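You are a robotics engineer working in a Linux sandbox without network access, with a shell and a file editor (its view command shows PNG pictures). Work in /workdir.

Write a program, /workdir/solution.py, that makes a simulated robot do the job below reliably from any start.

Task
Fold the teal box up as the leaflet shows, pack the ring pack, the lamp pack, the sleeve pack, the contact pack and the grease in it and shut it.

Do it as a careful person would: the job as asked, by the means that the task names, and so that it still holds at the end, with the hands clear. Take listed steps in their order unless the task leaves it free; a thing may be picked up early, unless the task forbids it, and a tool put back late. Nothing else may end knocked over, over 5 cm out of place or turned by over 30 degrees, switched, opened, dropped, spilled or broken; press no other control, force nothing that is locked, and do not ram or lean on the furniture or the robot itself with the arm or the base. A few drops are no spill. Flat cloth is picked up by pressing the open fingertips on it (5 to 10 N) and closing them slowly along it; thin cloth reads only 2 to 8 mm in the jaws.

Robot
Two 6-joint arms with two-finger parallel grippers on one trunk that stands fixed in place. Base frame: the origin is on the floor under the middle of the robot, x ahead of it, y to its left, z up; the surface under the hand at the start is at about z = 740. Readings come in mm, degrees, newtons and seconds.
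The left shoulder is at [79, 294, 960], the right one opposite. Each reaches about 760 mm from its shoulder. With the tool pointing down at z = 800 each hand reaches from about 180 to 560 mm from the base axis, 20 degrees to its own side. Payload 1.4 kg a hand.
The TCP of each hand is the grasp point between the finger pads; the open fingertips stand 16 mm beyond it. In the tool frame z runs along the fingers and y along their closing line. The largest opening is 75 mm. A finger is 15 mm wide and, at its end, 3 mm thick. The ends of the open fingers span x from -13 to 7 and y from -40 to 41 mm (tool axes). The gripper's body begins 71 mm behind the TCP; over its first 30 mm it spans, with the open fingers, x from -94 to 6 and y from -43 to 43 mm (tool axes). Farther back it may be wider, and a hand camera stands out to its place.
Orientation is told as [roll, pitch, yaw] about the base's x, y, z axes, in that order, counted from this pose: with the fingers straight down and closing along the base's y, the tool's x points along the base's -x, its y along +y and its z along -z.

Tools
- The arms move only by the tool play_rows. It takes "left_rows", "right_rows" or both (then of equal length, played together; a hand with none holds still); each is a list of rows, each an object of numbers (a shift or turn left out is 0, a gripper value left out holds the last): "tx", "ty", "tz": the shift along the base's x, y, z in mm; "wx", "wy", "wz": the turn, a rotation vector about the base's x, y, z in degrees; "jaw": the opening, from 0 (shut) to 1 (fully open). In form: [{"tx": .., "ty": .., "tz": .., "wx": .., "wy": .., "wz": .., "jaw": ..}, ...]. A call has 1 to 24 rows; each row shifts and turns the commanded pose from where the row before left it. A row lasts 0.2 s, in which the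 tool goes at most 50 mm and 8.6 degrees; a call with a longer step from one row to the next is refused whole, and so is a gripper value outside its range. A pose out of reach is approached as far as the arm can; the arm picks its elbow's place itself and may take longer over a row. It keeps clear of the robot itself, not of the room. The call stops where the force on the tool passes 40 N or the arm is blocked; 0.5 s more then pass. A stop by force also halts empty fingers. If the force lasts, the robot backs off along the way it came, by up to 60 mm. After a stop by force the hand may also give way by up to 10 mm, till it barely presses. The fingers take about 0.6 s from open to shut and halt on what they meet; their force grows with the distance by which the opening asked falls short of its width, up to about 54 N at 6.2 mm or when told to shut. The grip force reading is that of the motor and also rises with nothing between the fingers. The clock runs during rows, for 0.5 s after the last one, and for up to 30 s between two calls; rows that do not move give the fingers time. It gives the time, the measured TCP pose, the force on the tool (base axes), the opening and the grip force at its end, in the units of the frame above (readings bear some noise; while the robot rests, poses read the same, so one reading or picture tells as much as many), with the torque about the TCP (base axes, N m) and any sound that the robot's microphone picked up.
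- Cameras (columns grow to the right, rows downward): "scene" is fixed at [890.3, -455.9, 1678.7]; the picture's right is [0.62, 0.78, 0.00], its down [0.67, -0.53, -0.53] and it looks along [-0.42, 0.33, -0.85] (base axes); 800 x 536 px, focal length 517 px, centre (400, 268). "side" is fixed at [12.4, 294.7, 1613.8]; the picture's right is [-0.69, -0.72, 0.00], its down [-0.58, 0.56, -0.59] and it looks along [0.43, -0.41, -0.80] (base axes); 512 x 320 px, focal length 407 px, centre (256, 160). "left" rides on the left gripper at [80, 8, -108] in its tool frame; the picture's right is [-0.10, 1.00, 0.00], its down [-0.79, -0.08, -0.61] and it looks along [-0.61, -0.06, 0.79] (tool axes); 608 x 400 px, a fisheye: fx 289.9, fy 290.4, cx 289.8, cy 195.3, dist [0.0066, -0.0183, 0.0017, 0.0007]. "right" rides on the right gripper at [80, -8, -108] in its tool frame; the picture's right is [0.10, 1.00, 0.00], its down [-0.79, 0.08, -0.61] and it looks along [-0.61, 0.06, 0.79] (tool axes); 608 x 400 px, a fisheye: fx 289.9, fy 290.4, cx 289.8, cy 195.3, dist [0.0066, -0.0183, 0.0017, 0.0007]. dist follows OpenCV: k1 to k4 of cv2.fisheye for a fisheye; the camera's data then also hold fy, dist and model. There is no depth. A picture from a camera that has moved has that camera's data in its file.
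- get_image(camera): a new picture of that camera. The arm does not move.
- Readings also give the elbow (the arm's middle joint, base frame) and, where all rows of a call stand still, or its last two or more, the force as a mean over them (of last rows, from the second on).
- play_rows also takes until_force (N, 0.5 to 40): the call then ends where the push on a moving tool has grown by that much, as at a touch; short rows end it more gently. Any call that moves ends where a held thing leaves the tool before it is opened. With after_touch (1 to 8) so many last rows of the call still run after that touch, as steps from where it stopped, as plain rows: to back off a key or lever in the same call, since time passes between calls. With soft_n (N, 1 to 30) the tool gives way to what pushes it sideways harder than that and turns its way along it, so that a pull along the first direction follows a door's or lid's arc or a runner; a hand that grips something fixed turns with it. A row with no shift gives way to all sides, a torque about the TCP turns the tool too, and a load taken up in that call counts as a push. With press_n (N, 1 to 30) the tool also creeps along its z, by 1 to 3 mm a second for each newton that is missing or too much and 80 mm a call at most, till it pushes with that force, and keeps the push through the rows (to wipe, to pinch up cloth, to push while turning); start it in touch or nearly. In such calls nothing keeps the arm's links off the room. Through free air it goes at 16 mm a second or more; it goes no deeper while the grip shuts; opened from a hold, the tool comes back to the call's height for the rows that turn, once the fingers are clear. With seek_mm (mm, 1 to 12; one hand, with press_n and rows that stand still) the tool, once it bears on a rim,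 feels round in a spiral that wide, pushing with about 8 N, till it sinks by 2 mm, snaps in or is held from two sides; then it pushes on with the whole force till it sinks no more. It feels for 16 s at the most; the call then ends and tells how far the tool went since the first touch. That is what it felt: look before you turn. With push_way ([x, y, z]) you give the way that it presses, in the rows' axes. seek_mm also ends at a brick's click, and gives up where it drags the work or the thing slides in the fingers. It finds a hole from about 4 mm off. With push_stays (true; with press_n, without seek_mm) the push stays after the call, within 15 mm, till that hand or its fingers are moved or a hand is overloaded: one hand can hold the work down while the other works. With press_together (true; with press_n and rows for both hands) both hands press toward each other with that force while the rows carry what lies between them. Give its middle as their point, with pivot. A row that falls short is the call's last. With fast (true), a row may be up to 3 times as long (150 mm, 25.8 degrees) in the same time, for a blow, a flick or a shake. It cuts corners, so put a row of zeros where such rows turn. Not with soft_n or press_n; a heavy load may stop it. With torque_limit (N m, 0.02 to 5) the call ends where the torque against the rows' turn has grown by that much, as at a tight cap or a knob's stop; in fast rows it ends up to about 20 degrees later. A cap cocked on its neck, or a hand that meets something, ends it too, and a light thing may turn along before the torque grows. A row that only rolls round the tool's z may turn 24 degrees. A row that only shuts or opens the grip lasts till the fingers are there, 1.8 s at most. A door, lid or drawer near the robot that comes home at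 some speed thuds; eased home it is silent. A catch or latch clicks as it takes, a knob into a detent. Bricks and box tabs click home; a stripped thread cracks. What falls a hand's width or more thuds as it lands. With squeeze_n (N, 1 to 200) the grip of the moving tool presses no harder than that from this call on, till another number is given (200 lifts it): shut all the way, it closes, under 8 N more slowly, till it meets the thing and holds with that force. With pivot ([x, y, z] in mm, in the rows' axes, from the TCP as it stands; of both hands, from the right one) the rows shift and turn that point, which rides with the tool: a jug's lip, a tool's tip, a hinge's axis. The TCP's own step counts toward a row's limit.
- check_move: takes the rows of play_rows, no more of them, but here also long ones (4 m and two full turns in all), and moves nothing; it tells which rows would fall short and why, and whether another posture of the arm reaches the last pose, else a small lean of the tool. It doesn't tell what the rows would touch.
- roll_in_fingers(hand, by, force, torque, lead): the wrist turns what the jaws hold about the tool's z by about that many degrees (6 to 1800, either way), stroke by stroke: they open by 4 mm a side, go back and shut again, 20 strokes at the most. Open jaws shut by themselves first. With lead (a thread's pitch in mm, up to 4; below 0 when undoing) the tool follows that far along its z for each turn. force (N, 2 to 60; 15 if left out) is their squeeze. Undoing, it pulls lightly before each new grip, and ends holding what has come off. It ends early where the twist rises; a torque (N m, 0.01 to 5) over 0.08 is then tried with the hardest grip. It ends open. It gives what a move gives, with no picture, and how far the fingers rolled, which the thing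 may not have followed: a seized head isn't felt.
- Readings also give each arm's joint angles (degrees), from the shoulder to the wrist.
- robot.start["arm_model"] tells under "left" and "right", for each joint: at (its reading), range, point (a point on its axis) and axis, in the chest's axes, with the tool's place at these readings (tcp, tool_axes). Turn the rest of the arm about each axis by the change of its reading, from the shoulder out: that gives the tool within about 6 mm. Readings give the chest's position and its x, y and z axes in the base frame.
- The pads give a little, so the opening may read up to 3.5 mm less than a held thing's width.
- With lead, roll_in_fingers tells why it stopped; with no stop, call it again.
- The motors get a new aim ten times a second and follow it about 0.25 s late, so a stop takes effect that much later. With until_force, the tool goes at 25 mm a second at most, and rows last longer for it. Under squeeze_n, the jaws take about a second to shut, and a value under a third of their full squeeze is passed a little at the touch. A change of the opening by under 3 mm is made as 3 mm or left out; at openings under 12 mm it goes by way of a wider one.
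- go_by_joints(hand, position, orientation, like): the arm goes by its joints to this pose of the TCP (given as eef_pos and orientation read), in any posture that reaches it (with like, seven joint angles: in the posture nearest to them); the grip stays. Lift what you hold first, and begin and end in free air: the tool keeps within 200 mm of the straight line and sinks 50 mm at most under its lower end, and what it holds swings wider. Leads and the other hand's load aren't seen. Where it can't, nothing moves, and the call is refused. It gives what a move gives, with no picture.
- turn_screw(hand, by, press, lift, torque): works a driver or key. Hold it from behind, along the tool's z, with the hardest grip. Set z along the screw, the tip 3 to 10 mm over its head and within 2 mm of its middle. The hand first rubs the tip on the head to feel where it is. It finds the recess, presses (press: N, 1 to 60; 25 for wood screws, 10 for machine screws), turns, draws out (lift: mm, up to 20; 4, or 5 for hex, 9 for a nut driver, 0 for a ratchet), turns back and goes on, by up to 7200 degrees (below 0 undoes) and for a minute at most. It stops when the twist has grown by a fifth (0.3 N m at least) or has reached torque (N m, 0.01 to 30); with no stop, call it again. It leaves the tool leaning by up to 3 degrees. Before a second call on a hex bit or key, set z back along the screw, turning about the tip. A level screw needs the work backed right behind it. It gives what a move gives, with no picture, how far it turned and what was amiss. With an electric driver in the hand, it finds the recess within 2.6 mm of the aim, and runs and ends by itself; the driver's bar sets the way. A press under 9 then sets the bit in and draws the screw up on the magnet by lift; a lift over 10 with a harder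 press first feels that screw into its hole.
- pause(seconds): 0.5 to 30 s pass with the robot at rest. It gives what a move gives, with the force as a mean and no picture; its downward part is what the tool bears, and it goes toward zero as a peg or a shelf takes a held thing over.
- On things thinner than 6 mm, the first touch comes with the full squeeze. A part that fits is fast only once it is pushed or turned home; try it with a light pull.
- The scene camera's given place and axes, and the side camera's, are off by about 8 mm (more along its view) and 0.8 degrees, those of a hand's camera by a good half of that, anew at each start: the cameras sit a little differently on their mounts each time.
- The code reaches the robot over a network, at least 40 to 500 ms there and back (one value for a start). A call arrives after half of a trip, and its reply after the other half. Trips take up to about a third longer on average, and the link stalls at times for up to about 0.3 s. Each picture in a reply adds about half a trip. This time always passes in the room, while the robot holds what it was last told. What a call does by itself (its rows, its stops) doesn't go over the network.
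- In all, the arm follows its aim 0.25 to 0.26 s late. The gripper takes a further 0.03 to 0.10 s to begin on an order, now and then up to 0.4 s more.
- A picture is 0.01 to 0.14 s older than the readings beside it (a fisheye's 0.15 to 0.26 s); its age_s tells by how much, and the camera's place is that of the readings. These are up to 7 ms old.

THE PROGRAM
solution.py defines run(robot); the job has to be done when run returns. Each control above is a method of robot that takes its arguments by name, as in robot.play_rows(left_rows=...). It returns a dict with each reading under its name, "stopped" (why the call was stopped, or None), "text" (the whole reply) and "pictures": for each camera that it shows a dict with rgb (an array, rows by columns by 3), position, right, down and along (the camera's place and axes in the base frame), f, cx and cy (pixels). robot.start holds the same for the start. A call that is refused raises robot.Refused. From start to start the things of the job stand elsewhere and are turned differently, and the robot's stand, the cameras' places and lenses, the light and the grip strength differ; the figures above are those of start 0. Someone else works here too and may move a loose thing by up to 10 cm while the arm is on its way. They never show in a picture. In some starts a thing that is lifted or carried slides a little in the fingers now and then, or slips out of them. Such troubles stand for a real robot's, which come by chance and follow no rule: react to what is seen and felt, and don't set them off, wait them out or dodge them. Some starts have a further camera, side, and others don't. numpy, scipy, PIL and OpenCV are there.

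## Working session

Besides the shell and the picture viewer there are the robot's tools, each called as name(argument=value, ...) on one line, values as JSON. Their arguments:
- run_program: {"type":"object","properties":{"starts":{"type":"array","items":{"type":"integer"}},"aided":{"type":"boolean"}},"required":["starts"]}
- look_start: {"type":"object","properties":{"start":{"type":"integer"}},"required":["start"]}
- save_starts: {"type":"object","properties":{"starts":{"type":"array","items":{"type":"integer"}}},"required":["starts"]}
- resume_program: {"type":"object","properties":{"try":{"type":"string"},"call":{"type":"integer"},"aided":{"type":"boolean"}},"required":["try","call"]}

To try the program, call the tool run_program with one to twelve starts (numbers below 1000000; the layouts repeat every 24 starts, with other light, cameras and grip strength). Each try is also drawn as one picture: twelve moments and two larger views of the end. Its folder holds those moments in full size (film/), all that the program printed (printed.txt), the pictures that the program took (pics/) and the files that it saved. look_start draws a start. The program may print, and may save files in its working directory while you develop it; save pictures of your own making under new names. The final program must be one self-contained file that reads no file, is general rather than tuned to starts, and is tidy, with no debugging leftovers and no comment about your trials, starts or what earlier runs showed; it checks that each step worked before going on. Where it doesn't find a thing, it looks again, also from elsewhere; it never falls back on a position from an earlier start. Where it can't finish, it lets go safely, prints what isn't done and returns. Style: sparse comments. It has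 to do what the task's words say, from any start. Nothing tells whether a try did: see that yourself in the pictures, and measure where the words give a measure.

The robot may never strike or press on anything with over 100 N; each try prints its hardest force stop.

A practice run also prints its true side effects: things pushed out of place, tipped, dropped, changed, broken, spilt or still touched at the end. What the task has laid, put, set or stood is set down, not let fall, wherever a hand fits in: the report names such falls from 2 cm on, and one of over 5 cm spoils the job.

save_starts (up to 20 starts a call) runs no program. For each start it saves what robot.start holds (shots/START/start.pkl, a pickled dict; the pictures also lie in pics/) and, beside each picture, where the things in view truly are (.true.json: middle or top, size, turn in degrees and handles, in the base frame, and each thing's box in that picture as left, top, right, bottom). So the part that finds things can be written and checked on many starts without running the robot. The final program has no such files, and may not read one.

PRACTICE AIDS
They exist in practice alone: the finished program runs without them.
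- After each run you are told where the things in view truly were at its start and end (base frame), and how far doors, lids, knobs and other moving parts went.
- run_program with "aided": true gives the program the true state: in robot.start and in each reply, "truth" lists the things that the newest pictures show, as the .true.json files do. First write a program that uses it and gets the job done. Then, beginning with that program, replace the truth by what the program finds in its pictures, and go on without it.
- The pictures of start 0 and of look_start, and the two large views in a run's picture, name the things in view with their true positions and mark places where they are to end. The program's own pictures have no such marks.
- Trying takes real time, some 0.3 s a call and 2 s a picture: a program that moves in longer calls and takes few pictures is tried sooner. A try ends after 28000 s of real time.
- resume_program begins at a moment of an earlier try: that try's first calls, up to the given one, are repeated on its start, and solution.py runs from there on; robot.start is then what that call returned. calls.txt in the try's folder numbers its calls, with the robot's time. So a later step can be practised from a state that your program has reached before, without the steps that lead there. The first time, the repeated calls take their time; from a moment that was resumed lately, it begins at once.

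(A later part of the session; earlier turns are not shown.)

```bash
cd /workdir; ls; wc -l src/*.py; cat src/e_goods.py
```

```text
dev
geo.py
keep
pics
runs
shots
solution.py
src
src_old_ctx9
start0
view
  285 src/a_core.py
   76 src/b_model.py
  274 src/c_vision.py
  127 src/d_hands.py
  284 src/e_goods.py
  465 src/f_fold.py
   80 src/g_job.py
 1591 total
# ---------------------------------------------------------------- the goods

CELL = 5
GRID = np.stack(np.meshgrid(np.arange(120, 800, CELL), np.arange(-650, 560, CELL), TABLE, indexing="ij"), -1)[:, :, 0]
SKIN = np.array([*HULL, (-92, -45, -52), (-92, 45, -52), (-45, -45, -31), (-45, 45, -31), (60, 0, -90), (-44, 0, -71),
                 *((x, y, z) for x, y in ((-13, 0), (-44, 31), (-44, -31)) for z in (-130, -200))]) - TIP
BENCH = (436, -200, 190)   # where the blank is folded: x, y, yaw
CREASING = (440, -40, 188)  # where the back ears and the wings are creased
PACKING = (397, -27, 207)  # where the tray is packed and shut
NEEDED = [(BENCH, -210, -225, 170, 360), (BENCH, -150, -260, 110, 0), (BENCH, -80, -330, 40, 0),
          ((460, -43, 141), -110, -105, 125, 0), (PACKING, -110, -130, 110, 0)]


def cells(P):
    return (P[..., 1::-1] - GRID[0, 0, 1::-1]) / CELL


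def oblong(place, x0, y0, x1, y1):
    return np.array([(x, y, 0) for x in (x0, x1) for y in (y0, y1)]) @ turn(Z, place[2]).T + (*place[:2], TABLE)


def region(*corners):
    mask = np.zeros(GRID.shape[:2], np.uint8)
    cv2.fillConvexPoly(mask, cv2.convexHull(np.round(cells(np.concatenate(corners))).astype(np.int32)), 1)
    return mask > 0


def clearance(mask):
    return ndimage.distance_transform_edt(~mask) * CELL


class Goods(Hands):
    """Knows where the goods lie and where the table is bare; the left hand carries them."""

    def survey(self):
        self.goods = {}
        pictures = self.robot.start["pictures"]
        views = [View(pictures[h], h, self.arms[h]) for h in HANDS]
        self.discover_blank(itertools.chain((View(pictures[k]) for k in ("scene", "side") if k in pictures), views[::-1]))
        x, y = self.state[BOX][:2]
        left, right = np.clip(y + 330, 90, 220), np.clip(y - 100, -420, -260)
        for (lx, lz, lR), (rx, rz, rR) in (
                ((330, 940, tool(-15, -6)), (x - 170, 930, tool(0))),
                ((400, 900, tool(-80, 12, -70)), (x - 60, 960, tool(85, 10))),
                ((420, 960, tool(0, 14)), (x - 120, 900, tool(-70, 15, 20))),
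                ((500, 930, tool(30, 30, -20)), (x - 40, 930, tool(10, 28, 20)))):
            self.fly(left=[self.placed(vec(lx, left, lz), lR, 75)] + [Way()] * 2,
                     right=[self.placed(vec(max(rx, 330), right, rz), rR, 75)] + [Way()] * 2)
            for h in HANDS:
                views.append(self.view(h))
                self.fit(views[-1], rough=len(views) < 7)
        for view in views[:2]:
            self.fit(view, rough=True)
        for h in HANDS:
            self.sight_fingertips([view for view in views if view.hand == h])
        for name in GOODS:
            if not self.find(name, views):
                self.hunt(name)
        self.chart(views)
        self.park("right")

    def discover_blank(self, views):
        if any(self.discover(view) for view in views):
            return
        for y in (-200, -350):
            self.fly(right=[self.placed(vec(400, y, 990), tool(0, 10), 75), Way(), Way()])
            if self.discover(self.view("right")):
                return
        raise Trouble("the flat box was not found")

    def find(self, name, views, z=TABLE, worst=4.5):
        found = [(misfit + np.linalg.norm(pose[0] - (x, y, z)) / 150, x, y, yaw)
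                 for view in views for pose in [self.camera(view)] for misfit, x, y, yaw in view.spot(name, pose, z)
                 if misfit < worst and 170 < x < 770 and -450 < y < 480]
        if found:
            self.goods[name] = vec(*min(found)[1:])
        return bool(found)

    def hunt(self, name):
        self.rise("left")
        places = [self.goods[name][:2]] if name in self.goods else []
        for worst in (4.5, 9):
            for x, y in places + [(400, 150), (580, 100), (400, -40), (560, 280)]:
                self.fly(left=[Way(jaw=75)] + self.above("left", self.local(vec(x, y, TABLE))))
                if self.find(name, [self.view("left")], worst=worst):
                    return
        raise Trouble(f"the {name} was not found")

    def corners(self, name, margin=0):
        x, y = vec(*GOODS[name][:2]) / 2 + margin
        return oblong(self.goods[name], -x, -y, x, y)

    def footprint(self, name):
        return region(self.corners(name))

    def chart(self, views):
        """Where the table is bare, where something tall stands, and where its near edge runs."""
        bare, thing = np.zeros((2, *GRID.shape[:2]), bool)
        for view in views:
            pose = self.camera(view)
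            uv = view.project(GRID, pose)
            near = view.inside(uv) & (np.linalg.norm(GRID - pose[0], axis=-1) < 560)
            grain = cv2.blur(abs(cv2.Laplacian(cv2.GaussianBlur(view.val, (0, 0), 1), -1)), (5, 5))
            plain = view.ground & (grain < .012 * view.light) & (abs(view.sat - np.median(view.sat[view.ground])) < .09)
            bare |= near & (sample(plain * 1.0, uv) > .5)
            vivid = cv2.dilate(((view.sat > .45) & (view.val > .35 * view.light) & ~view.teal).astype(np.uint8), None)
            for name in GOODS:
                foot = self.corners(name, 8)
                hull = cv2.convexHull(view.project(np.r_[foot, foot + Z * 26], pose).astype(np.int32))
                cv2.fillConvexPoly(vivid, hull, 0)
            thing |= near & (sample(vivid * 1.0, uv) > .3)
        known = clearance(np.any([self.footprint(name) for name in GOODS], 0)) < 30
        known |= clearance(region(self.folded(np.r_[self.state, np.zeros(9 + len(NAMES))])[0])) < 15
        ys = np.arange(-350, 250, 5.0)

        def step(slope, x0):
            inner, outer = (sample(bare * 1.0, cells(np.c_[x0 + slope * ys + d, ys])) for d in (10, -3))
            return (inner - outer).sum()

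        self.edge = max(itertools.product(np.arange(-.4, .41, .02), range(160, 350, 2)), key=lambda line: step(*line))
        depth = GRID[..., 0] - np.polyval(self.edge, GRID[..., 1])
        self.bare = ndimage.binary_closing(bare | known) & ~thing & (depth > 0)
        solid = ndimage.binary_opening(~bare & ~known & (depth > 60), np.ones((7, 7)))
        self.tall = clearance(solid) < 15

    def relief(self, without):
        low = clearance(np.any([self.footprint(name) for name in GOODS if name != without], 0)) < 10
        tray = region(oblong(self.state[BOX], -110, -95, 110, 95)) * (self.angles["front"] > 45)
        if self.packed(without):
            tray &= ~region(oblong(self.state[BOX], -94, -74, 94, 80))
        return np.maximum(np.maximum(self.tall * 105.0, tray * 60.0), low * 24.0)

    def grip_room(self, relief, x, y, body, pitch):
        p, R = vec(x, y, TABLE + 7), tool(body, pitch, body)
        skin = SKIN @ R.T + p
        over = (skin[:, 2] - TABLE - sample(relief, cells(skin))).min()
        return min(max(over, -9) / 3 + 3, self.ease("left", self.placed(p, R), self.placed(p + Z * 75, R)))

    def grips(self, name, pitches):
        """For each lean of the hand, the best (room, bearing of its body) to take the thing across its width."""
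        relief, (x, y, yaw) = self.relief(name), self.goods[name]
        bodies = ([(0, a) for a in range(-120, 121, 20)] if name == "grease" else
                  [(abs(skew) / 5, wrap(yaw + end + skew)) for end in (0, 180) for skew in (0, 13, -13, 26, -26)])
        return {pitch: max((self.grip_room(relief, x, y, body, pitch) - cost, body) for cost, body in bodies) for pitch in pitches}

    def fetch(self, name):
        """Draws a thing that lies out of reach nearer, under the fingertips."""
        height, (x, y, _) = GOODS[name][2], self.goods[name]
        p = self.local(vec(x, y, TABLE + height))
        a = self.radial("left", p)[0]
        p, q = p - heading(a) * 3, p - heading(a) * 85

        def ways(body, tilt):
            return [Way(point, tool(a + body, tilt, a), 0, at=TIP) for point in (p + Z * 45, p, q)]

        self.fly(left=ways(*self.easiest("left", ways, lambda body, tilt: tilt / 8, (90, -90), range(32, 63, 5)))[:1])
        pull = -heading(a) * 3 - Z * 6
        self.go(left=landing(p) + [Way(p, force=-Z * 6), Way(p, force=pull), Way(q, force=pull), Way(force=-Z * 6),
                                   Way(q + Z * 10), Way(q + Z * 90)], step=14)
        self.goods[name][:2] = self.world(q)[:2]
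        self.hunt(name)

    def take_up(self, name, pitches):
        """Grips the thing and gives the hand's lean and turn. None where it can't be had with such a lean."""
        width = GOODS[name][1]
        for _ in range(7):
            room, pitch, body = max((min(room, 6) - abs(pitch - 14) / 10, pitch, body)
                                    for pitch, (room, body) in self.grips(name, pitches).items())
            if room < -2.5:
                return None
            was, R = self.goods[name], tool(body, pitch, body)
            floor, hover, jaw, worst = (TABLE + CARD, 62, width + 14, 7) if self.packed(name) else (TABLE, 38, 75, 4.5)
            p = vec(*was[:2], floor)
            self.fly(left=[self.placed(p + Z * 90, R, 75)])
            self.go(left=[self.placed(p + Z * (hover + 22), R), self.placed(p + Z * hover, R), Way(), Way()], step=25)
            if not self.find(name, [self.view("left")], floor, worst):
                self.hunt(name)
                continue
            now = self.goods[name]
            if np.linalg.norm((now - was)[:2]) > 14 or (name != "grease" and abs(wrap(2 * (now - was)[2])) > 24):
                self.rise("left")
                continue
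            p = vec(*now[:2], floor)
            self.go(left=[self.placed(p + Z * (hover - 4), R, jaw), self.placed(p + Z * 34, R), Way()], step=8)
            self.trim("left")
            self.go(left=[self.placed(p + Z * 16, R)], step=12)
            self.urge("left", self.placed(p + Z * 7, R), -Z, 0, 4, 8)
            if abs(self.shut_jaws("left", 20) - width + 1) < 5:
                return pitch, body
            self.go(left=[Way(jaw=jaw)] * 3 + [self.placed(p + Z * 90, R)], squeeze_n=200)
            self.hunt(name)
        raise Trouble(f"the {name} could not be picked up")

    def carry_to(self, name, p, R, over):
        """Takes what the hand holds to p, `over` mm above the table, and sets it down; if that fails, back where it lay."""
        width, start = GOODS[name][1], self.world(self.tip("left"))
        for goal, axes in ((p + Z * (start[2] - TABLE), R), (start, self.want["left"].R)):
            try:
                self.go(left=[Way(self.tip("left") * [1, 1, 0] + Z * (start[2] - TABLE + over + 8))], step=25, carrying=True)
                self.fly(left=[self.placed(goal + Z * (over + 4), axes)], carrying=True)
                self.go(left=[self.placed(goal + Z * 26, axes)], step=20, carrying=True)
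                self.trim("left")
                self.go(left=[self.placed(goal + Z * 8, axes), self.placed(goal - Z * 2, axes), Way()], step=12, carrying=True)
                break
            except Trouble:
                if self.opening("left") < width - 9:
                    break
        held, here = self.opening("left") > width - 9, self.tip("left")
        self.go(left=[Way(jaw=width + 9 if held else None)] * 3 + [Way(here + Z * 25), Way(here * [1, 1, 0] + Z * 105)],
                step=25, squeeze_n=200)
        self.goods[name] = vec(*self.world(here)[:2], bearing(axes[:, 1]) + 90)
        return held and axes is R

    def spot_for(self, name, taken, pitch):
        """A bare place out of the way, and the hand's turn and lean there."""
        others = np.any([self.footprint(other) for other in GOODS if other != name], 0)
        free = np.minimum(np.minimum(clearance(~self.bare | others), clearance(self.tall)), clearance(taken) + 14)
        reach = np.linalg.norm((GRID - self.arms["left"].base)[..., :2], axis=-1)
        way = np.linalg.norm(GRID[..., :2] - self.goods[name][:2], axis=-1)
        merit = np.minimum(free, 58) - np.maximum(reach - 545, 0) / 3 - way / 60 - 99 * (free < 38)
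        merit -= np.maximum(GRID[..., 1] - 200, 0) / 12
        relief, found = self.relief(name), []
        for _ in range(8):
            cell = np.unravel_index(np.argmax(merit), merit.shape)
            x, y, _ = GRID[cell]
            a = bearing(GRID[cell] - self.arms["left"].base)
            found += [(min(self.grip_room(relief, x, y, a + off, lean), 6) + merit[cell] / 3 - abs(off) / 30 - abs(lean - pitch) / 7
                       - max(lean - 28, 0) / 5, x, y, a + off, lean)
                      for off in (0, 35, -35, 70, -70) for lean in (pitch, pitch - 7, pitch + 7, pitch - 14, pitch + 14)]
            merit[np.linalg.norm(GRID - GRID[cell], axis=-1) < 45] -= 99
        return max(found)[1:]

    def set_aside(self, name, taken):
        for _ in range(4):
            if grip := self.take_up(name, range(-7, 43, 7)):
                x, y, body, pitch = self.spot_for(name, taken, grip[0])
                across = region(np.array([self.goods[name], (x, y, 0)]))
                over = 100 if clearance(self.tall)[across].min() < 75 else 34
                if self.carry_to(name, vec(x, y, TABLE), tool(body, pitch, body), over):
                    return
                self.hunt(name)
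            else:
                self.fetch(name)
        raise Trouble(f"the {name} could not be put aside")

    def clear_bench(self):
        """Puts aside whatever lies where the blank will be slid and folded."""
        taken = np.any([region(oblong(*patch)) for patch in NEEDED], 0)
        for share in np.linspace(0, 1, 6):
            place = self.state[BOX] + share * np.r_[(BENCH - self.state[BOX])[:2], self.offset(*BENCH)[1]]
            taken |= region(oblong(place, -165, -155, 165, 300), oblong(place, -108, -212, 108, 360))
        for name in sorted(GOODS, key=lambda name: -self.goods[name][1]):
            if (self.footprint(name) & taken).any():
                self.set_aside(name, taken)

    def in_tray(self, x, y):
        return (abs(self.local(vec(x, y, TABLE))[:2]) < (95, 78)).all()

    def packed(self, name):
        return self.angles["front"] > 45 and self.in_tray(*self.goods[name][:2])

    def pack(self, name):
        """What has slipped from the fingers and fallen into the tray is taken up again and set in its place."""
        for _ in range(6):
            self.look("left", 0, -40)
            if not self.take_up(name, range(0, 36, 7)):
                if self.packed(name):
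                    return
                self.set_aside(name, region(oblong(self.state[BOX], -125, -115, 125, 380)))
                continue
            slot = vec(*GOODS[name][4], CARD)

            def ways(pitch):
                return [Way(slot + Z * up, tool(90, pitch, 90), at=TIP) for up in (5, 80)]

            lean = np.degrees(np.arccos(-self.want["left"].R[2, 2]))
            pitch, = self.easiest("left", ways, lambda pitch: abs(pitch - lean) / 7, (7, 14, 21))
            set_down = self.carry_to(name, self.world(slot), self.axes @ tool(90, pitch, 90), 78)
            self.fly(left=[Way(jaw=75)] + self.above("left", slot))
            if not self.find(name, [self.view("left")], TABLE + CARD, 7):
                self.hunt(name)
            if set_down and self.packed(name):
                return
        raise Trouble(f"the {name} could not be packed")
```

```bash
cd /workdir; cat src/a_core.py
```

```text
"""Folds the teal mailer box, packs the five goods in it and shuts it. Lengths in mm, angles in degrees, forces in N."""
import contextlib
import itertools
import re

import cv2
import numpy as np
from scipy import ndimage
from scipy.optimize import least_squares
from scipy.spatial import cKDTree
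from scipy.spatial.transform import Rotation

TABLE = 740.0
X, Y, Z = np.eye(3)
HANDS = ("left", "right")


class Trouble(Exception):
    """A step did not work."""


# ---------------------------------------------------------------- geometry

def vec(*a):
    return np.array(a, float)


def unit(v):
    return v / (np.linalg.norm(v) + 1e-12)


def turn(axis, deg):
    x, y, z = axis
    K = np.array([[0, -z, y], [z, 0, -x], [-y, x, 0]])
    a = np.radians(deg)
    return np.eye(3) + np.sin(a) * K + (1 - np.cos(a)) * K @ K


def rotvec(v):
    return turn(unit(v), np.linalg.norm(v))


def logrot(R):
    return Rotation.from_matrix(R).as_rotvec(degrees=True)


def heading(deg):
    return turn(Z, deg) @ X


def bearing(v):
    return np.degrees(np.arctan2(v[1], v[0]))


def wrap(deg):
    return (deg + 180) % 360 - 180


def tool(body, tilt=0, toward=0):
    """Fingers down, the gripper's body toward one bearing, the tips tilted toward another."""
    return turn(heading(toward - 90), tilt) @ turn(Z, body) @ np.diag([-1.0, 1, -1])


# ---------------------------------------------------------------- arms

TIP = vec(0, 0, 16)
STIFFNESS = vec(80, 80, 80, 10, 10, 10)   # N m / rad
BENDING = vec(0, .07, .08, .4, .45, 0)    # degrees / N m that the readings miss
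MOST_GIVE = 100.0, 16.0                   # mm, degrees; much more counts as a blocked arm
REST = vec(0, 0, 90, 0, 90, 0)
ALONG, WALL = heading(102), -672.0        # the arms keep to the left of this plane


class Arm:
    """Kinematics of one arm. errors: joint offsets, shift, camera shift, camera turn."""

    def __init__(self, name):
        self.name = name
        self.sign = s = 1 if name == "right" else -1
        self.base = vec(60, -300 * s, 960)
        self.points = self.base + [[0, 0, 0], [20, 0, 0], [20, 0, 264], [265, 0, 324], [339, 0, 324], [339, 0, 324]]
        self.axes = np.array([Z * s, Y, Y, Y, -Z * s, X * s])
        self.errors = np.zeros(15)
        self.q = self.aim = None
        self.lag = np.zeros(6)

    def chain(self, q):
        R, t, P, A = np.eye(3), np.zeros(3), [], []
        for point, axis, angle in zip(self.points, self.axes, q - REST):
            P.append(R @ point + t)
            A.append(R @ axis)
            R = R @ turn(axis, angle)
            t = P[-1] - R @ point
        return R @ (self.base + [505.3, 0, 280]) + t, R @ turn(Y, 90), np.array(P), np.array(A)

    def fk(self, q):
        return self.chain(q)[:2]

    def ik(self, p, R):
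        """Joint angles, and the room that is left to the nearest limit."""
        x, _, z = R.T
        wrist = p - 166.3 * z - 44 * x
        out = heading(bearing(wrist - self.base))
        pitch = np.arctan2(-z[2], z @ out)
        up = out * np.sin(pitch) + Z * np.cos(pitch)
        J = wrist - self.base - 74 * (out * np.cos(pitch) - Z * np.sin(pitch)) - 20 * out
        span = np.linalg.norm(J)
        a, b, d = 264, 252.2, np.clip(span, 20, 515)
        q2 = 90 - np.degrees(np.arctan2(J[2], J @ out) + np.arccos((a * a + d * d - b * b) / (2 * a * d)))
        q3 = 193.76 - np.degrees(np.arccos((a * a + b * b - d * d) / (2 * a * b)))
        q4 = np.degrees(pitch) - q2 - q3 + 90
        side = self.sign * np.degrees(np.arcsin(z @ np.cross(Z, out)))
        q6 = self.sign * np.degrees(np.arctan2(x @ np.cross(up, z), -x @ up))
        room = min((510 - span) / 2, 88 - abs(q4), 75 - abs(side), 118 - abs(q6), 165 - q3,
                   (p[0] + R[0] @ [80, 0, -108] - 190) / 3, (p[0] + R[0] @ [-94, 0, -90] - 165) / 3,
                   (wrist[0] - 180) / 3, (J[0] + 20 * out[0] - 132) / 2,
                   (min((wrist + 110 * up) @ ALONG, wrist @ ALONG - 20) - WALL - 40) / 3)
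        return vec(self.sign * bearing(out), q2, q3, q4, 90 - side, q6), room

    def sag(self, q):
        p, R, P, A = self.chain(q)
        loads = ((P[1:3].mean(0), 1.2, 1), (P[2:4].mean(0), 1.0, 2), (P[4], .5, 3), (p + R @ [-44, 0, -110], 1.0, 5))
        torque = sum(np.cross(at - P, -9.81e-3 * kg * Z) * (np.arange(6) <= last)[:, None] for at, kg, last in loads)
        return BENDING * (torque * A).sum(1)

    def shift(self, errors):
        q = vec(0, 20, 90, 70, 90, 0)
        return errors[6:9] + self.fk(q)[0] - self.fk(q + np.r_[0, 0, 0, errors[3:6]])[0]

    def true_pose(self, q, errors=None):
        errors = self.errors if errors is None else errors
        p, R = self.fk(q + errors[:6] + self.sag(q))
        return p + self.shift(errors), R

    def command(self, point, R, at=TIP, force=None):
        """Joint aim that puts the tool's point `at` on `point` while it pushes with `force`."""
        q = self.ik(point - R @ at - self.shift(self.errors), R)[0] - self.errors[:6]
        q = q - self.sag(q) + self.lag
        if force is not None:
            p, R, P, A = self.chain(q)
            give = np.degrees(np.cross(A, p + R @ at - P) @ force / 1000 / STIFFNESS)
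            p1, R1 = self.fk(q + give)
            q = q + give / max(1, np.linalg.norm(p1 - p) / MOST_GIVE[0], np.linalg.norm(logrot(R1 @ R.T)) / MOST_GIVE[1])
        return q


class Way:
    """A waypoint: where the tool's point `at` goes, its axes, the opening in mm and the push."""

    def __init__(self, point=None, R=None, jaw=None, force=None, at=None):
        self.point, self.R, self.jaw, self.force, self.at = point, R, jaw, force, at


def line(start, end, step):
    """Rows (place, axes, opening) from one pose to another."""
    (p, R), (p1, R1, jaw) = start, end
    w = logrot(R1 @ R.T)
    n = int(max(np.linalg.norm(p1 - p) / step, np.linalg.norm(w) / 8)) + 1
    return [(p + (p1 - p) * k / n, rotvec(w * k / n) @ R, jaw) for k in range(1, n + 1)]


class Motion:
    """Moves the hands along waypoints that are given in a frame on the table."""

    def __init__(self, robot):
        self.robot = robot
        self.arms = {h: Arm(h) for h in HANDS}
        self.origin, self.axes = vec(0, 0, TABLE), np.eye(3)
        self.read, self.clicks = {}, 0
        self.take(robot.start)
        self.want = {}
        for h in HANDS:
            self.resync(h)

    def take(self, reply):
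        self.read.update(reply)
        for h, arm in self.arms.items():
            if h + "_eef_pos" in reply:
                R = Rotation.from_euler("xyz", reply[h + "_orientation"], degrees=True).as_matrix() @ tool(0)
                arm.q = arm.ik(vec(*reply[h + "_eef_pos"]), R)[0]
        return reply

    def call(self, name, **args):
        reply = getattr(self.robot, name)(**args)
        self.clicks += reply["text"].count("click")
        return self.take(reply)

    def resync(self, h):
        arm = self.arms[h]
        arm.aim = arm.fk(arm.q)
        self.relax(h)

    def relax(self, h):
        """The next waypoints count from where the hand is."""
        arm = self.arms[h]
        p, R = arm.true_pose(arm.q)
        self.want[h], arm.lag = Way(p + R @ TIP, R, at=TIP), np.zeros(6)

    def restate(self, h):
        """A stop leaves the commanded pose a little unknown; this sets it outright."""
        p, R = self.arms[h].aim
        self.call("go_by_joints", hand=h, position=p.tolist(), like=list(self.read[h + "_joint angles"]),
                  orientation=Rotation.from_matrix(R @ tool(0).T).as_euler("xyz", degrees=True).tolist())

    def trim(self, h):
        """Makes up for what the joints trail by, as long as the hand goes on the same way."""
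        arm = self.arms[h]
        arm.lag = np.clip(arm.ik(*arm.aim)[0] - arm.q, -2.5, 2.5)

    def world(self, p):
        return self.origin + self.axes @ p

    def local(self, p):
        return (p - self.origin) @ self.axes

    def tip(self, h, at=TIP):
        p, R = self.arms[h].true_pose(self.arms[h].q)
        return self.local(p + R @ at)

    def resolve(self, h, way):
        """Fills what the waypoint leaves out from the one before, and gives the joint aim."""
        last = self.want[h]
        at = last.at if way.at is None else way.at
        point = last.point + last.R @ (at - last.at) if way.point is None else self.world(way.point)
        R = last.R if way.R is None else self.axes @ way.R
        force = None if way.force is None else self.axes @ way.force
        self.want[h] = Way(point, R, way.jaw, force, at)
        return self.arms[h].command(point, R, at, force)

    def go(self, step=45, **hands):
        """Straight lines, at most `step` mm a row."""
        paths = {}
        for h in HANDS:
            pose = self.arms[h].aim
            for way in hands.pop(h, ()):
                start, pose = pose, self.arms[h].fk(self.resolve(h, way))
                paths.setdefault(h, []).extend(line(start, (*pose, way.jaw), step))
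        self.play(paths, **hands)

    def fly(self, carrying=False, **hands):
        """Through free air, by the joints."""
        paths = {}
        for h, ways in hands.items():
            arm = self.arms[h]
            q, arm.lag = arm.ik(*arm.aim)[0], np.zeros(6)
            for way in ways:
                q1 = self.resolve(h, way)
                for n in range(1, 80):
                    poses = [arm.fk(q + (q1 - q) * k / n) for k in range(n + 1)]
                    if all(np.linalg.norm(a[0] - b[0]) < 48 and np.trace(a[1] @ b[1].T) > 2.9785
                           for a, b in zip(poses, poses[1:])):
                        break
                paths.setdefault(h, []).extend((*pose, way.jaw) for pose in poses[1:])
                q = q1
        self.play(paths, carrying)

    def play(self, paths, carrying=False, **options):
        """Card that slips in the fingers stops a call. Unless a thing is being carried, the paths are then taken up again."""
        slips = 0
        while any(paths.values()):
            parts, args = {h: path[:24] for h, path in paths.items() if path}, {}
            count = max(map(len, parts.values()))
            for h, part in parts.items():
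                arm, rows = self.arms[h], []
                for p, R, jaw in part:
                    step = np.r_[p - arm.aim[0], logrot(R @ arm.aim[1].T)]
                    rows.append(dict(zip(("tx", "ty", "tz", "wx", "wy", "wz"), np.round(step, 4).tolist())))
                    if jaw is not None:
                        rows[-1]["jaw"] = float(np.clip(jaw / 75, 0, 1))
                    arm.aim = p, R
                args[h + "_rows"] = rows + [{"tx": 0.0}] * (count - len(rows))
            reply = self.call("play_rows", **args, **options)
            slip = re.search(r"row (\d+).*left the tool", reply["stopped"] or "")
            if slip and not carrying and (slips := slips + 1) < 5:
                for h, arm in self.arms.items():
                    first, *rest = paths.get(h, [])[int(slip[1]) - 1:] or [(*arm.aim, None)]
                    arm.aim = arm.fk(arm.q)
                    paths[h] = line(arm.aim, first, 20) + rest
                continue
            halted = [h for h in HANDS if reply["stopped"] or h + " hand out of reach" in reply["text"]]
            for h in halted:
                self.resync(h)
            if halted:
                raise Trouble(reply["stopped"] or "a pose was out of reach")
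            paths = {h: path[24:] for h, path in paths.items()}
```

```bash
cd /workdir; cat src/b_model.py src/d_hands.py src/g_job.py
```

```text
# ---------------------------------------------------------------- the box and the goods
# Box frame: origin under the middle of the base, x to the near side, y to the lid.

def mirrored(half):
    return half + [(-x, y) for x, y in half[::-1]]


END = {1: "near", -1: "far"}
PANELS = {  # parent, a point of the crease, bearing away from the crease, outline
    "base": (None, (0, 0), 0, mirrored([(101.5, -86.8), (101.5, 86.4)])),
    "front": ("base", (0, -86.8), 270, mirrored([(102, -86.8), (102, -139.7)])),
    "rim": ("front", (0, -139.7), 270, mirrored([(98.5, -139.7), (98.5, -146.5)])),
    "inner": ("rim", (0, -146.5), 270,
              mirrored([(98.5, -146.5), (96, -198.5), (74, -198.5), (72, -201.5), (41, -201.5), (39, -198.5)])),
    "back": ("base", (0, 86.4), 90, mirrored([(102, 86.4), (102, 139.2)])),
    "lid": ("back", (0, 139.2), 90, mirrored([(97.1, 139.2), (97.1, 303)])),
    "flap": ("lid", (0, 303), 90, mirrored([(92, 303), (81, 350)])),
}
for s, end in END.items():
    PANELS[end + " side"] = ("base", (101.5 * s, 0), 90 - 90 * s,
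                             [(x * s, y) for x, y in ((101.5, -84), (155, -84), (155, 84), (101.5, 84))])
    PANELS[end + " wing"] = ("lid", (97.1 * s, 240), 90 - 90 * s, [
        (x * s, y) for x, y in ((97.1, 146), (110, 151), (122, 162), (133, 178), (143, 198), (143, 281), (97.1, 297))])
    for t, which in ((-1, " front ear"), (1, " back ear")):
        PANELS[end + which] = (end + " side", (124 * s, 83 * t), 90 * t, [
            (x * s, y * t) for x, y in ((105, 83), (105, 143.5), (143, 143.5), (153.5, 123), (153.5, 83))])
NAMES = list(PANELS)
CARD = 3.0

GOODS = {  # length, width, height, hue, place in the box
    "ring pack": (66, 48, 20, 214, (-48, 37)),
    "lamp pack": (66, 40, 22, 47, (1, -31)),
    "sleeve pack": (60, 36, 20, 3, (-56, -34)),
    "contact pack": (64, 32, 18, 268, (57, -32)),
    "grease": (49, 49, 21, 139, (46, 40)),
}


def crease(name):
    _, point, out, _ = PANELS[name]
    return vec(*point, CARD / 2), out


class Blank:
    """Points round the edge of each panel, and where they go as the creases turn."""

    def __init__(self):
        self.parent = [NAMES.index(PANELS[n][0] or n) for n in NAMES]
        self.pivot = np.array([crease(n)[0] for n in NAMES])
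        self.axis = np.array([heading(crease(n)[1] - 90) for n in NAMES])
        self.carries = np.eye(len(NAMES), dtype=bool)
        rings = []
        for k, name in enumerate(NAMES):
            self.carries[k] |= self.carries[self.parent[k]]
            corners = np.array([(x, y, CARD / 2) for x, y in PANELS[name][3]])
            rings.append(np.concatenate([np.linspace(a, b, int(np.linalg.norm(b - a) / 7) + 1, endpoint=False)
                                         for a, b in zip(corners, np.roll(corners, -1, 0))]))
        self.points = np.concatenate(rings)
        self.panel = np.repeat(np.arange(len(rings)), [len(r) for r in rings])
        self.rings = [np.flatnonzero(self.panel == k) for k in range(len(rings))]
        self.after = np.concatenate([np.roll(r, -1) for r in self.rings])
        self.before = np.concatenate([np.roll(r, 1) for r in self.rings])

    def fold(self, origin, axes, angles):
        """The points, and each panel's axes and pivot. angles[0] belongs to the base and is idle."""
        R, t = [axes], [origin]
        for k in range(1, len(NAMES)):
            j = self.parent[k]
            R.append(R[j] @ turn(self.axis[k], angles[k]))
            t.append(t[j] + (R[j] - R[k]) @ self.pivot[k])
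        R, t = np.array(R), np.array(t)
        return (np.einsum("nij,nj->ni", R[self.panel], self.points) + t[self.panel], R,
                np.einsum("nij,nj->ni", R, self.pivot) + t)


BLANK = Blank()
# ---------------------------------------------------------------- small moves

HULL = np.array([(x, y, -71) for x in (-94, 6) for y in (-43, 43)] + [(102, y, z) for y in (-26, 26) for z in (-90, -130)])
PARKED = {"left": (vec(330, 300, 930), tool(-20)), "right": (vec(300, -420, 930), tool(0))}


def finger(side, jaw):
    return TIP + Y * side * jaw / 2


def astride(out, body, roll, pitch):
    """Jaws closing along bearing `out`; roll lifts the outer finger, pitch leans along the crease."""
    return turn(heading(out - 90), roll) @ tool(out + body, pitch, out + 90)


def landing(p):
    return [Way(p + Z * 14), Way(p + Z * 7), Way(p + Z), Way(p - Z * 4)]


def backed(way, mm, jaw):
    return Way(way.point - way.R[:, 2] * mm, way.R, jaw, at=way.at)


class Hands(Eyes):
    def __init__(self, robot):
        super().__init__(robot)
        self.holding = {}

    def radial(self, h, p):
        d = (self.world(p) - self.arms[h].base) @ self.axes
        return bearing(d), np.hypot(d[0], d[1])

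    def lean(self, h, p):
        a, r = self.radial(h, p)
        return tool(a, np.clip((r - 350) / 6.5, -8, 42), a)

    def ease(self, h, *ways):
        """Room of the waypoints to the joints' limits and to the table; more than 9 is no better."""
        arm, room = self.arms[h], 9
        for way in ways:
            R, p = self.axes @ way.R, self.world(way.point)
            aim = arm.fk(arm.command(p, R, way.at, None if way.force is None else self.axes @ way.force))
            tcp = p - R @ way.at
            room = min(room, arm.ik(*aim)[1], arm.ik(tcp, R)[1] - 3, (HULL @ R[2]).min() + tcp[2] - TABLE - 12)
        return room

    def easiest(self, h, ways, cost, *choices):
        """Of all combinations of the choices, the one whose waypoints are reached best for its cost."""
        best = -np.inf, None
        for option in sorted(itertools.product(*choices), key=lambda o: cost(*o)):
            if 9 - cost(*option) > best[0]:
                best = max(best, (self.ease(h, *ways(*option)) - cost(*option), option), key=lambda b: b[0])
        return best[1]

    def placed(self, p, R, jaw=None):
        """A waypoint given in the robot's frame."""
        return Way(self.local(p), self.axes.T @ R, jaw, at=TIP)

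    def offset(self, x, y, yaw):
        return self.local(vec(x, y, TABLE)), wrap(yaw - self.state[BOX][2])

    def opening(self, h):
        return self.read[h + "_opening"]

    def shut_jaws(self, h, force=200):
        self.go(**{h: [Way(jaw=0)] * 4}, squeeze_n=force)
        self.arms[h].lag = np.zeros(6)
        return self.opening(h)

    def pinch(self, h, what):
        if self.shut_jaws(h) < 1.2:
            raise Trouble("missed the " + what)

    def hold(self, h, p, press, R=None):
        """Presses the box to the table with the shut fingertips."""
        if self.holding.get(h) != tuple(p):
            self.rise(h)
            self.fly(**{h: [Way(p + Z * 95, self.lean(h, p) if R is None else R, 0, at=TIP)]})
            self.go(**{h: landing(p) + [Way(p, force=-Z * press)]}, step=20)
            self.holding[h] = tuple(p)

    def rise(self, *hands):
        ways = {h: [Way(), Way(self.tip(h) * [1, 1, 0] + Z * 110, at=TIP)] for h in hands if self.tip(h)[2] < 80}
        for h in hands:
            self.holding.pop(h, None)
        if ways:
            self.go(**ways, step=35)

    def park(self, *hands):
        self.rise(*hands)
        self.fly(**{h: [self.placed(*PARKED[h])] for h in hands})

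    def urge(self, h, way, u, extra=0, within=2.5, most=35):
        """Aims beyond the waypoint, along u, till the soft arm has got there."""
        for _ in range(4):
            self.go(**{h: [Way(way.point + u * extra, way.R, way.jaw, way.force, way.at)]}, step=10)
            short = (way.point - self.tip(h, self.want[h].at)) @ u
            if short < within or extra == most:
                break
            extra = min(extra + short * 1.1, most)
        return extra

    def above(self, h, p):
        """Waypoints to a pose from which the hand's camera looks down on p."""
        a = self.radial(h, p)[0]

        def ways(tilt, near):
            return [Way(p + heading(a) * (near - 21 - 3.6 * tilt) + Z * 175, tool(a, tilt, a), at=TIP)]

        return ways(*self.easiest(h, ways, lambda tilt, near: abs(tilt - 14) / 8 + abs(near) / 15,
                                  (-6, 4, 14, 24, 34), (-40, 0, 40, 80))) + [Way()] * 2

    def look(self, h, x=0, y=0, moved=3):
        """Finds the box anew from above one of its points; if that fails, from round about."""
        self.unsure(moved)
        self.rise(h)
        for attempt, (dx, dy) in enumerate(((0, 0), (-40, 30), (40, 60))):
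            self.fly(**{h: self.above(h, vec(x + dx, y - dy * self.arms[h].sign, 0))})
            if self.fit(self.view(h), rough=moved > 15 or attempt > 0):
                return
            self.unsure(30)
        raise Trouble("lost sight of the box")

    def measure(self, h, name, guess, doubt, x, y, moved=3):
        self.expect(name, guess, doubt)
        self.look(h, x, y, moved)
        return self.angles[name]
# ---------------------------------------------------------------- the job

class Job(Folder):
    def let_go(self):
        """Opens whatever grips, draws the hands back along their fingers and takes them away."""
        self.holding.clear()
        for h in HANDS:
            with contextlib.suppress(Trouble):
                self.relax(h)
                self.go(**{h: [Way(), Way()]}, step=15)
                self.relax(h)
                jaw = 75 if self.opening(h) > 1 else None
                clear = backed(Way(self.tip(h), self.axes.T @ self.want[h].R, at=TIP), 35, jaw)
                away = [clear, Way(clear.point + Z * max(110 - clear.point[2], 0))] if self.tip(h)[2] < 110 else []
                self.go(**{h: [Way(jaw=jaw)] * 4 + away}, step=20, squeeze_n=200)
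        for h in HANDS:
            with contextlib.suppress(Trouble, self.robot.Refused):
                self.park(h)
                self.restate(h)

    def persist(self, what, step, done=None, tries=3):
        """Repeats a step till it shows as done. Without a check, getting through it is enough."""
        self.doing = what
        for _ in range(tries):
            try:
                step()
                if done is None or done():
                    return
            except Trouble as trouble:
                print(f"{what}: {trouble}")
                self.let_go()
                for h, moved in zip(HANDS if self.clicks else HANDS[::-1], (20, 0)):
                    self.look(h, 0, 140 if h == "right" else -20, moved)
                    self.park(h)
                if done and done():
                    return
        raise Trouble("it failed every time")

    def stands(self, name, least):
        return lambda: self.angles[name] > least

    def fold_tray(self):
        for s in END:
            self.persist(f"raising the {END[s]} side", lambda: self.twist(s), self.stands(END[s] + " side", 42), 4)
        for s in END:
            self.persist(f"creasing the {END[s]} side", lambda: self.set_side(s), self.stands(END[s] + " side", 67 - 3 * s))
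        for t, ear in ((1, " back ear"), (-1, " front ear")):
            for s in (-1, 1):
                self.persist(f"folding the {END[s]}{ear}", lambda: self.fold_ear(s, t), self.stands(END[s] + ear, 35))
        self.persist("rolling the front wall over", self.lock_front, lambda: self.clicks > 0)

    def fold_lid(self):
        for name, *how in (("near wing", (421, -135, 193), (-19, 12), (11, 1), 0, 125),
                           ("flap", (437, -31, 164), (0, 20), (0, 2), 3, 134),
                           ("far wing", (460, -43, 141), (45, 0), (2, 7), 14, 135)):
            self.persist(f"bending the {name}", lambda: self.bend(name, *how), self.stands(name, 48))
        self.persist("creasing the back ears", self.set_back_ears)
        self.persist("creasing the wings", self.set_wings, lambda: min(self.angles["near wing"], self.angles["far wing"]) > 84)
        self.persist("raising the back wall", self.raise_back, self.stands("back", 15))

    def work(self):
        self.doing = "finding the things"
        self.survey()
        self.persist("clearing the table", self.clear_bench, tries=5)
        self.fold_tray()
        self.fold_lid()
        for name in GOODS:
            self.persist(f"packing the {name}", lambda: self.pack(name), lambda: self.packed(name))
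        self.persist("shutting the lid", self.shut, self.is_shut, 4)
        self.park(*HANDS)


def run(robot):
    job = Job(robot)
    try:
        job.work()
    except (Trouble, robot.Refused) as trouble:
        with contextlib.suppress(robot.Refused):
            job.let_go()
        print(f"Not done: {job.doing} ({trouble}), and all that comes after it.")
```

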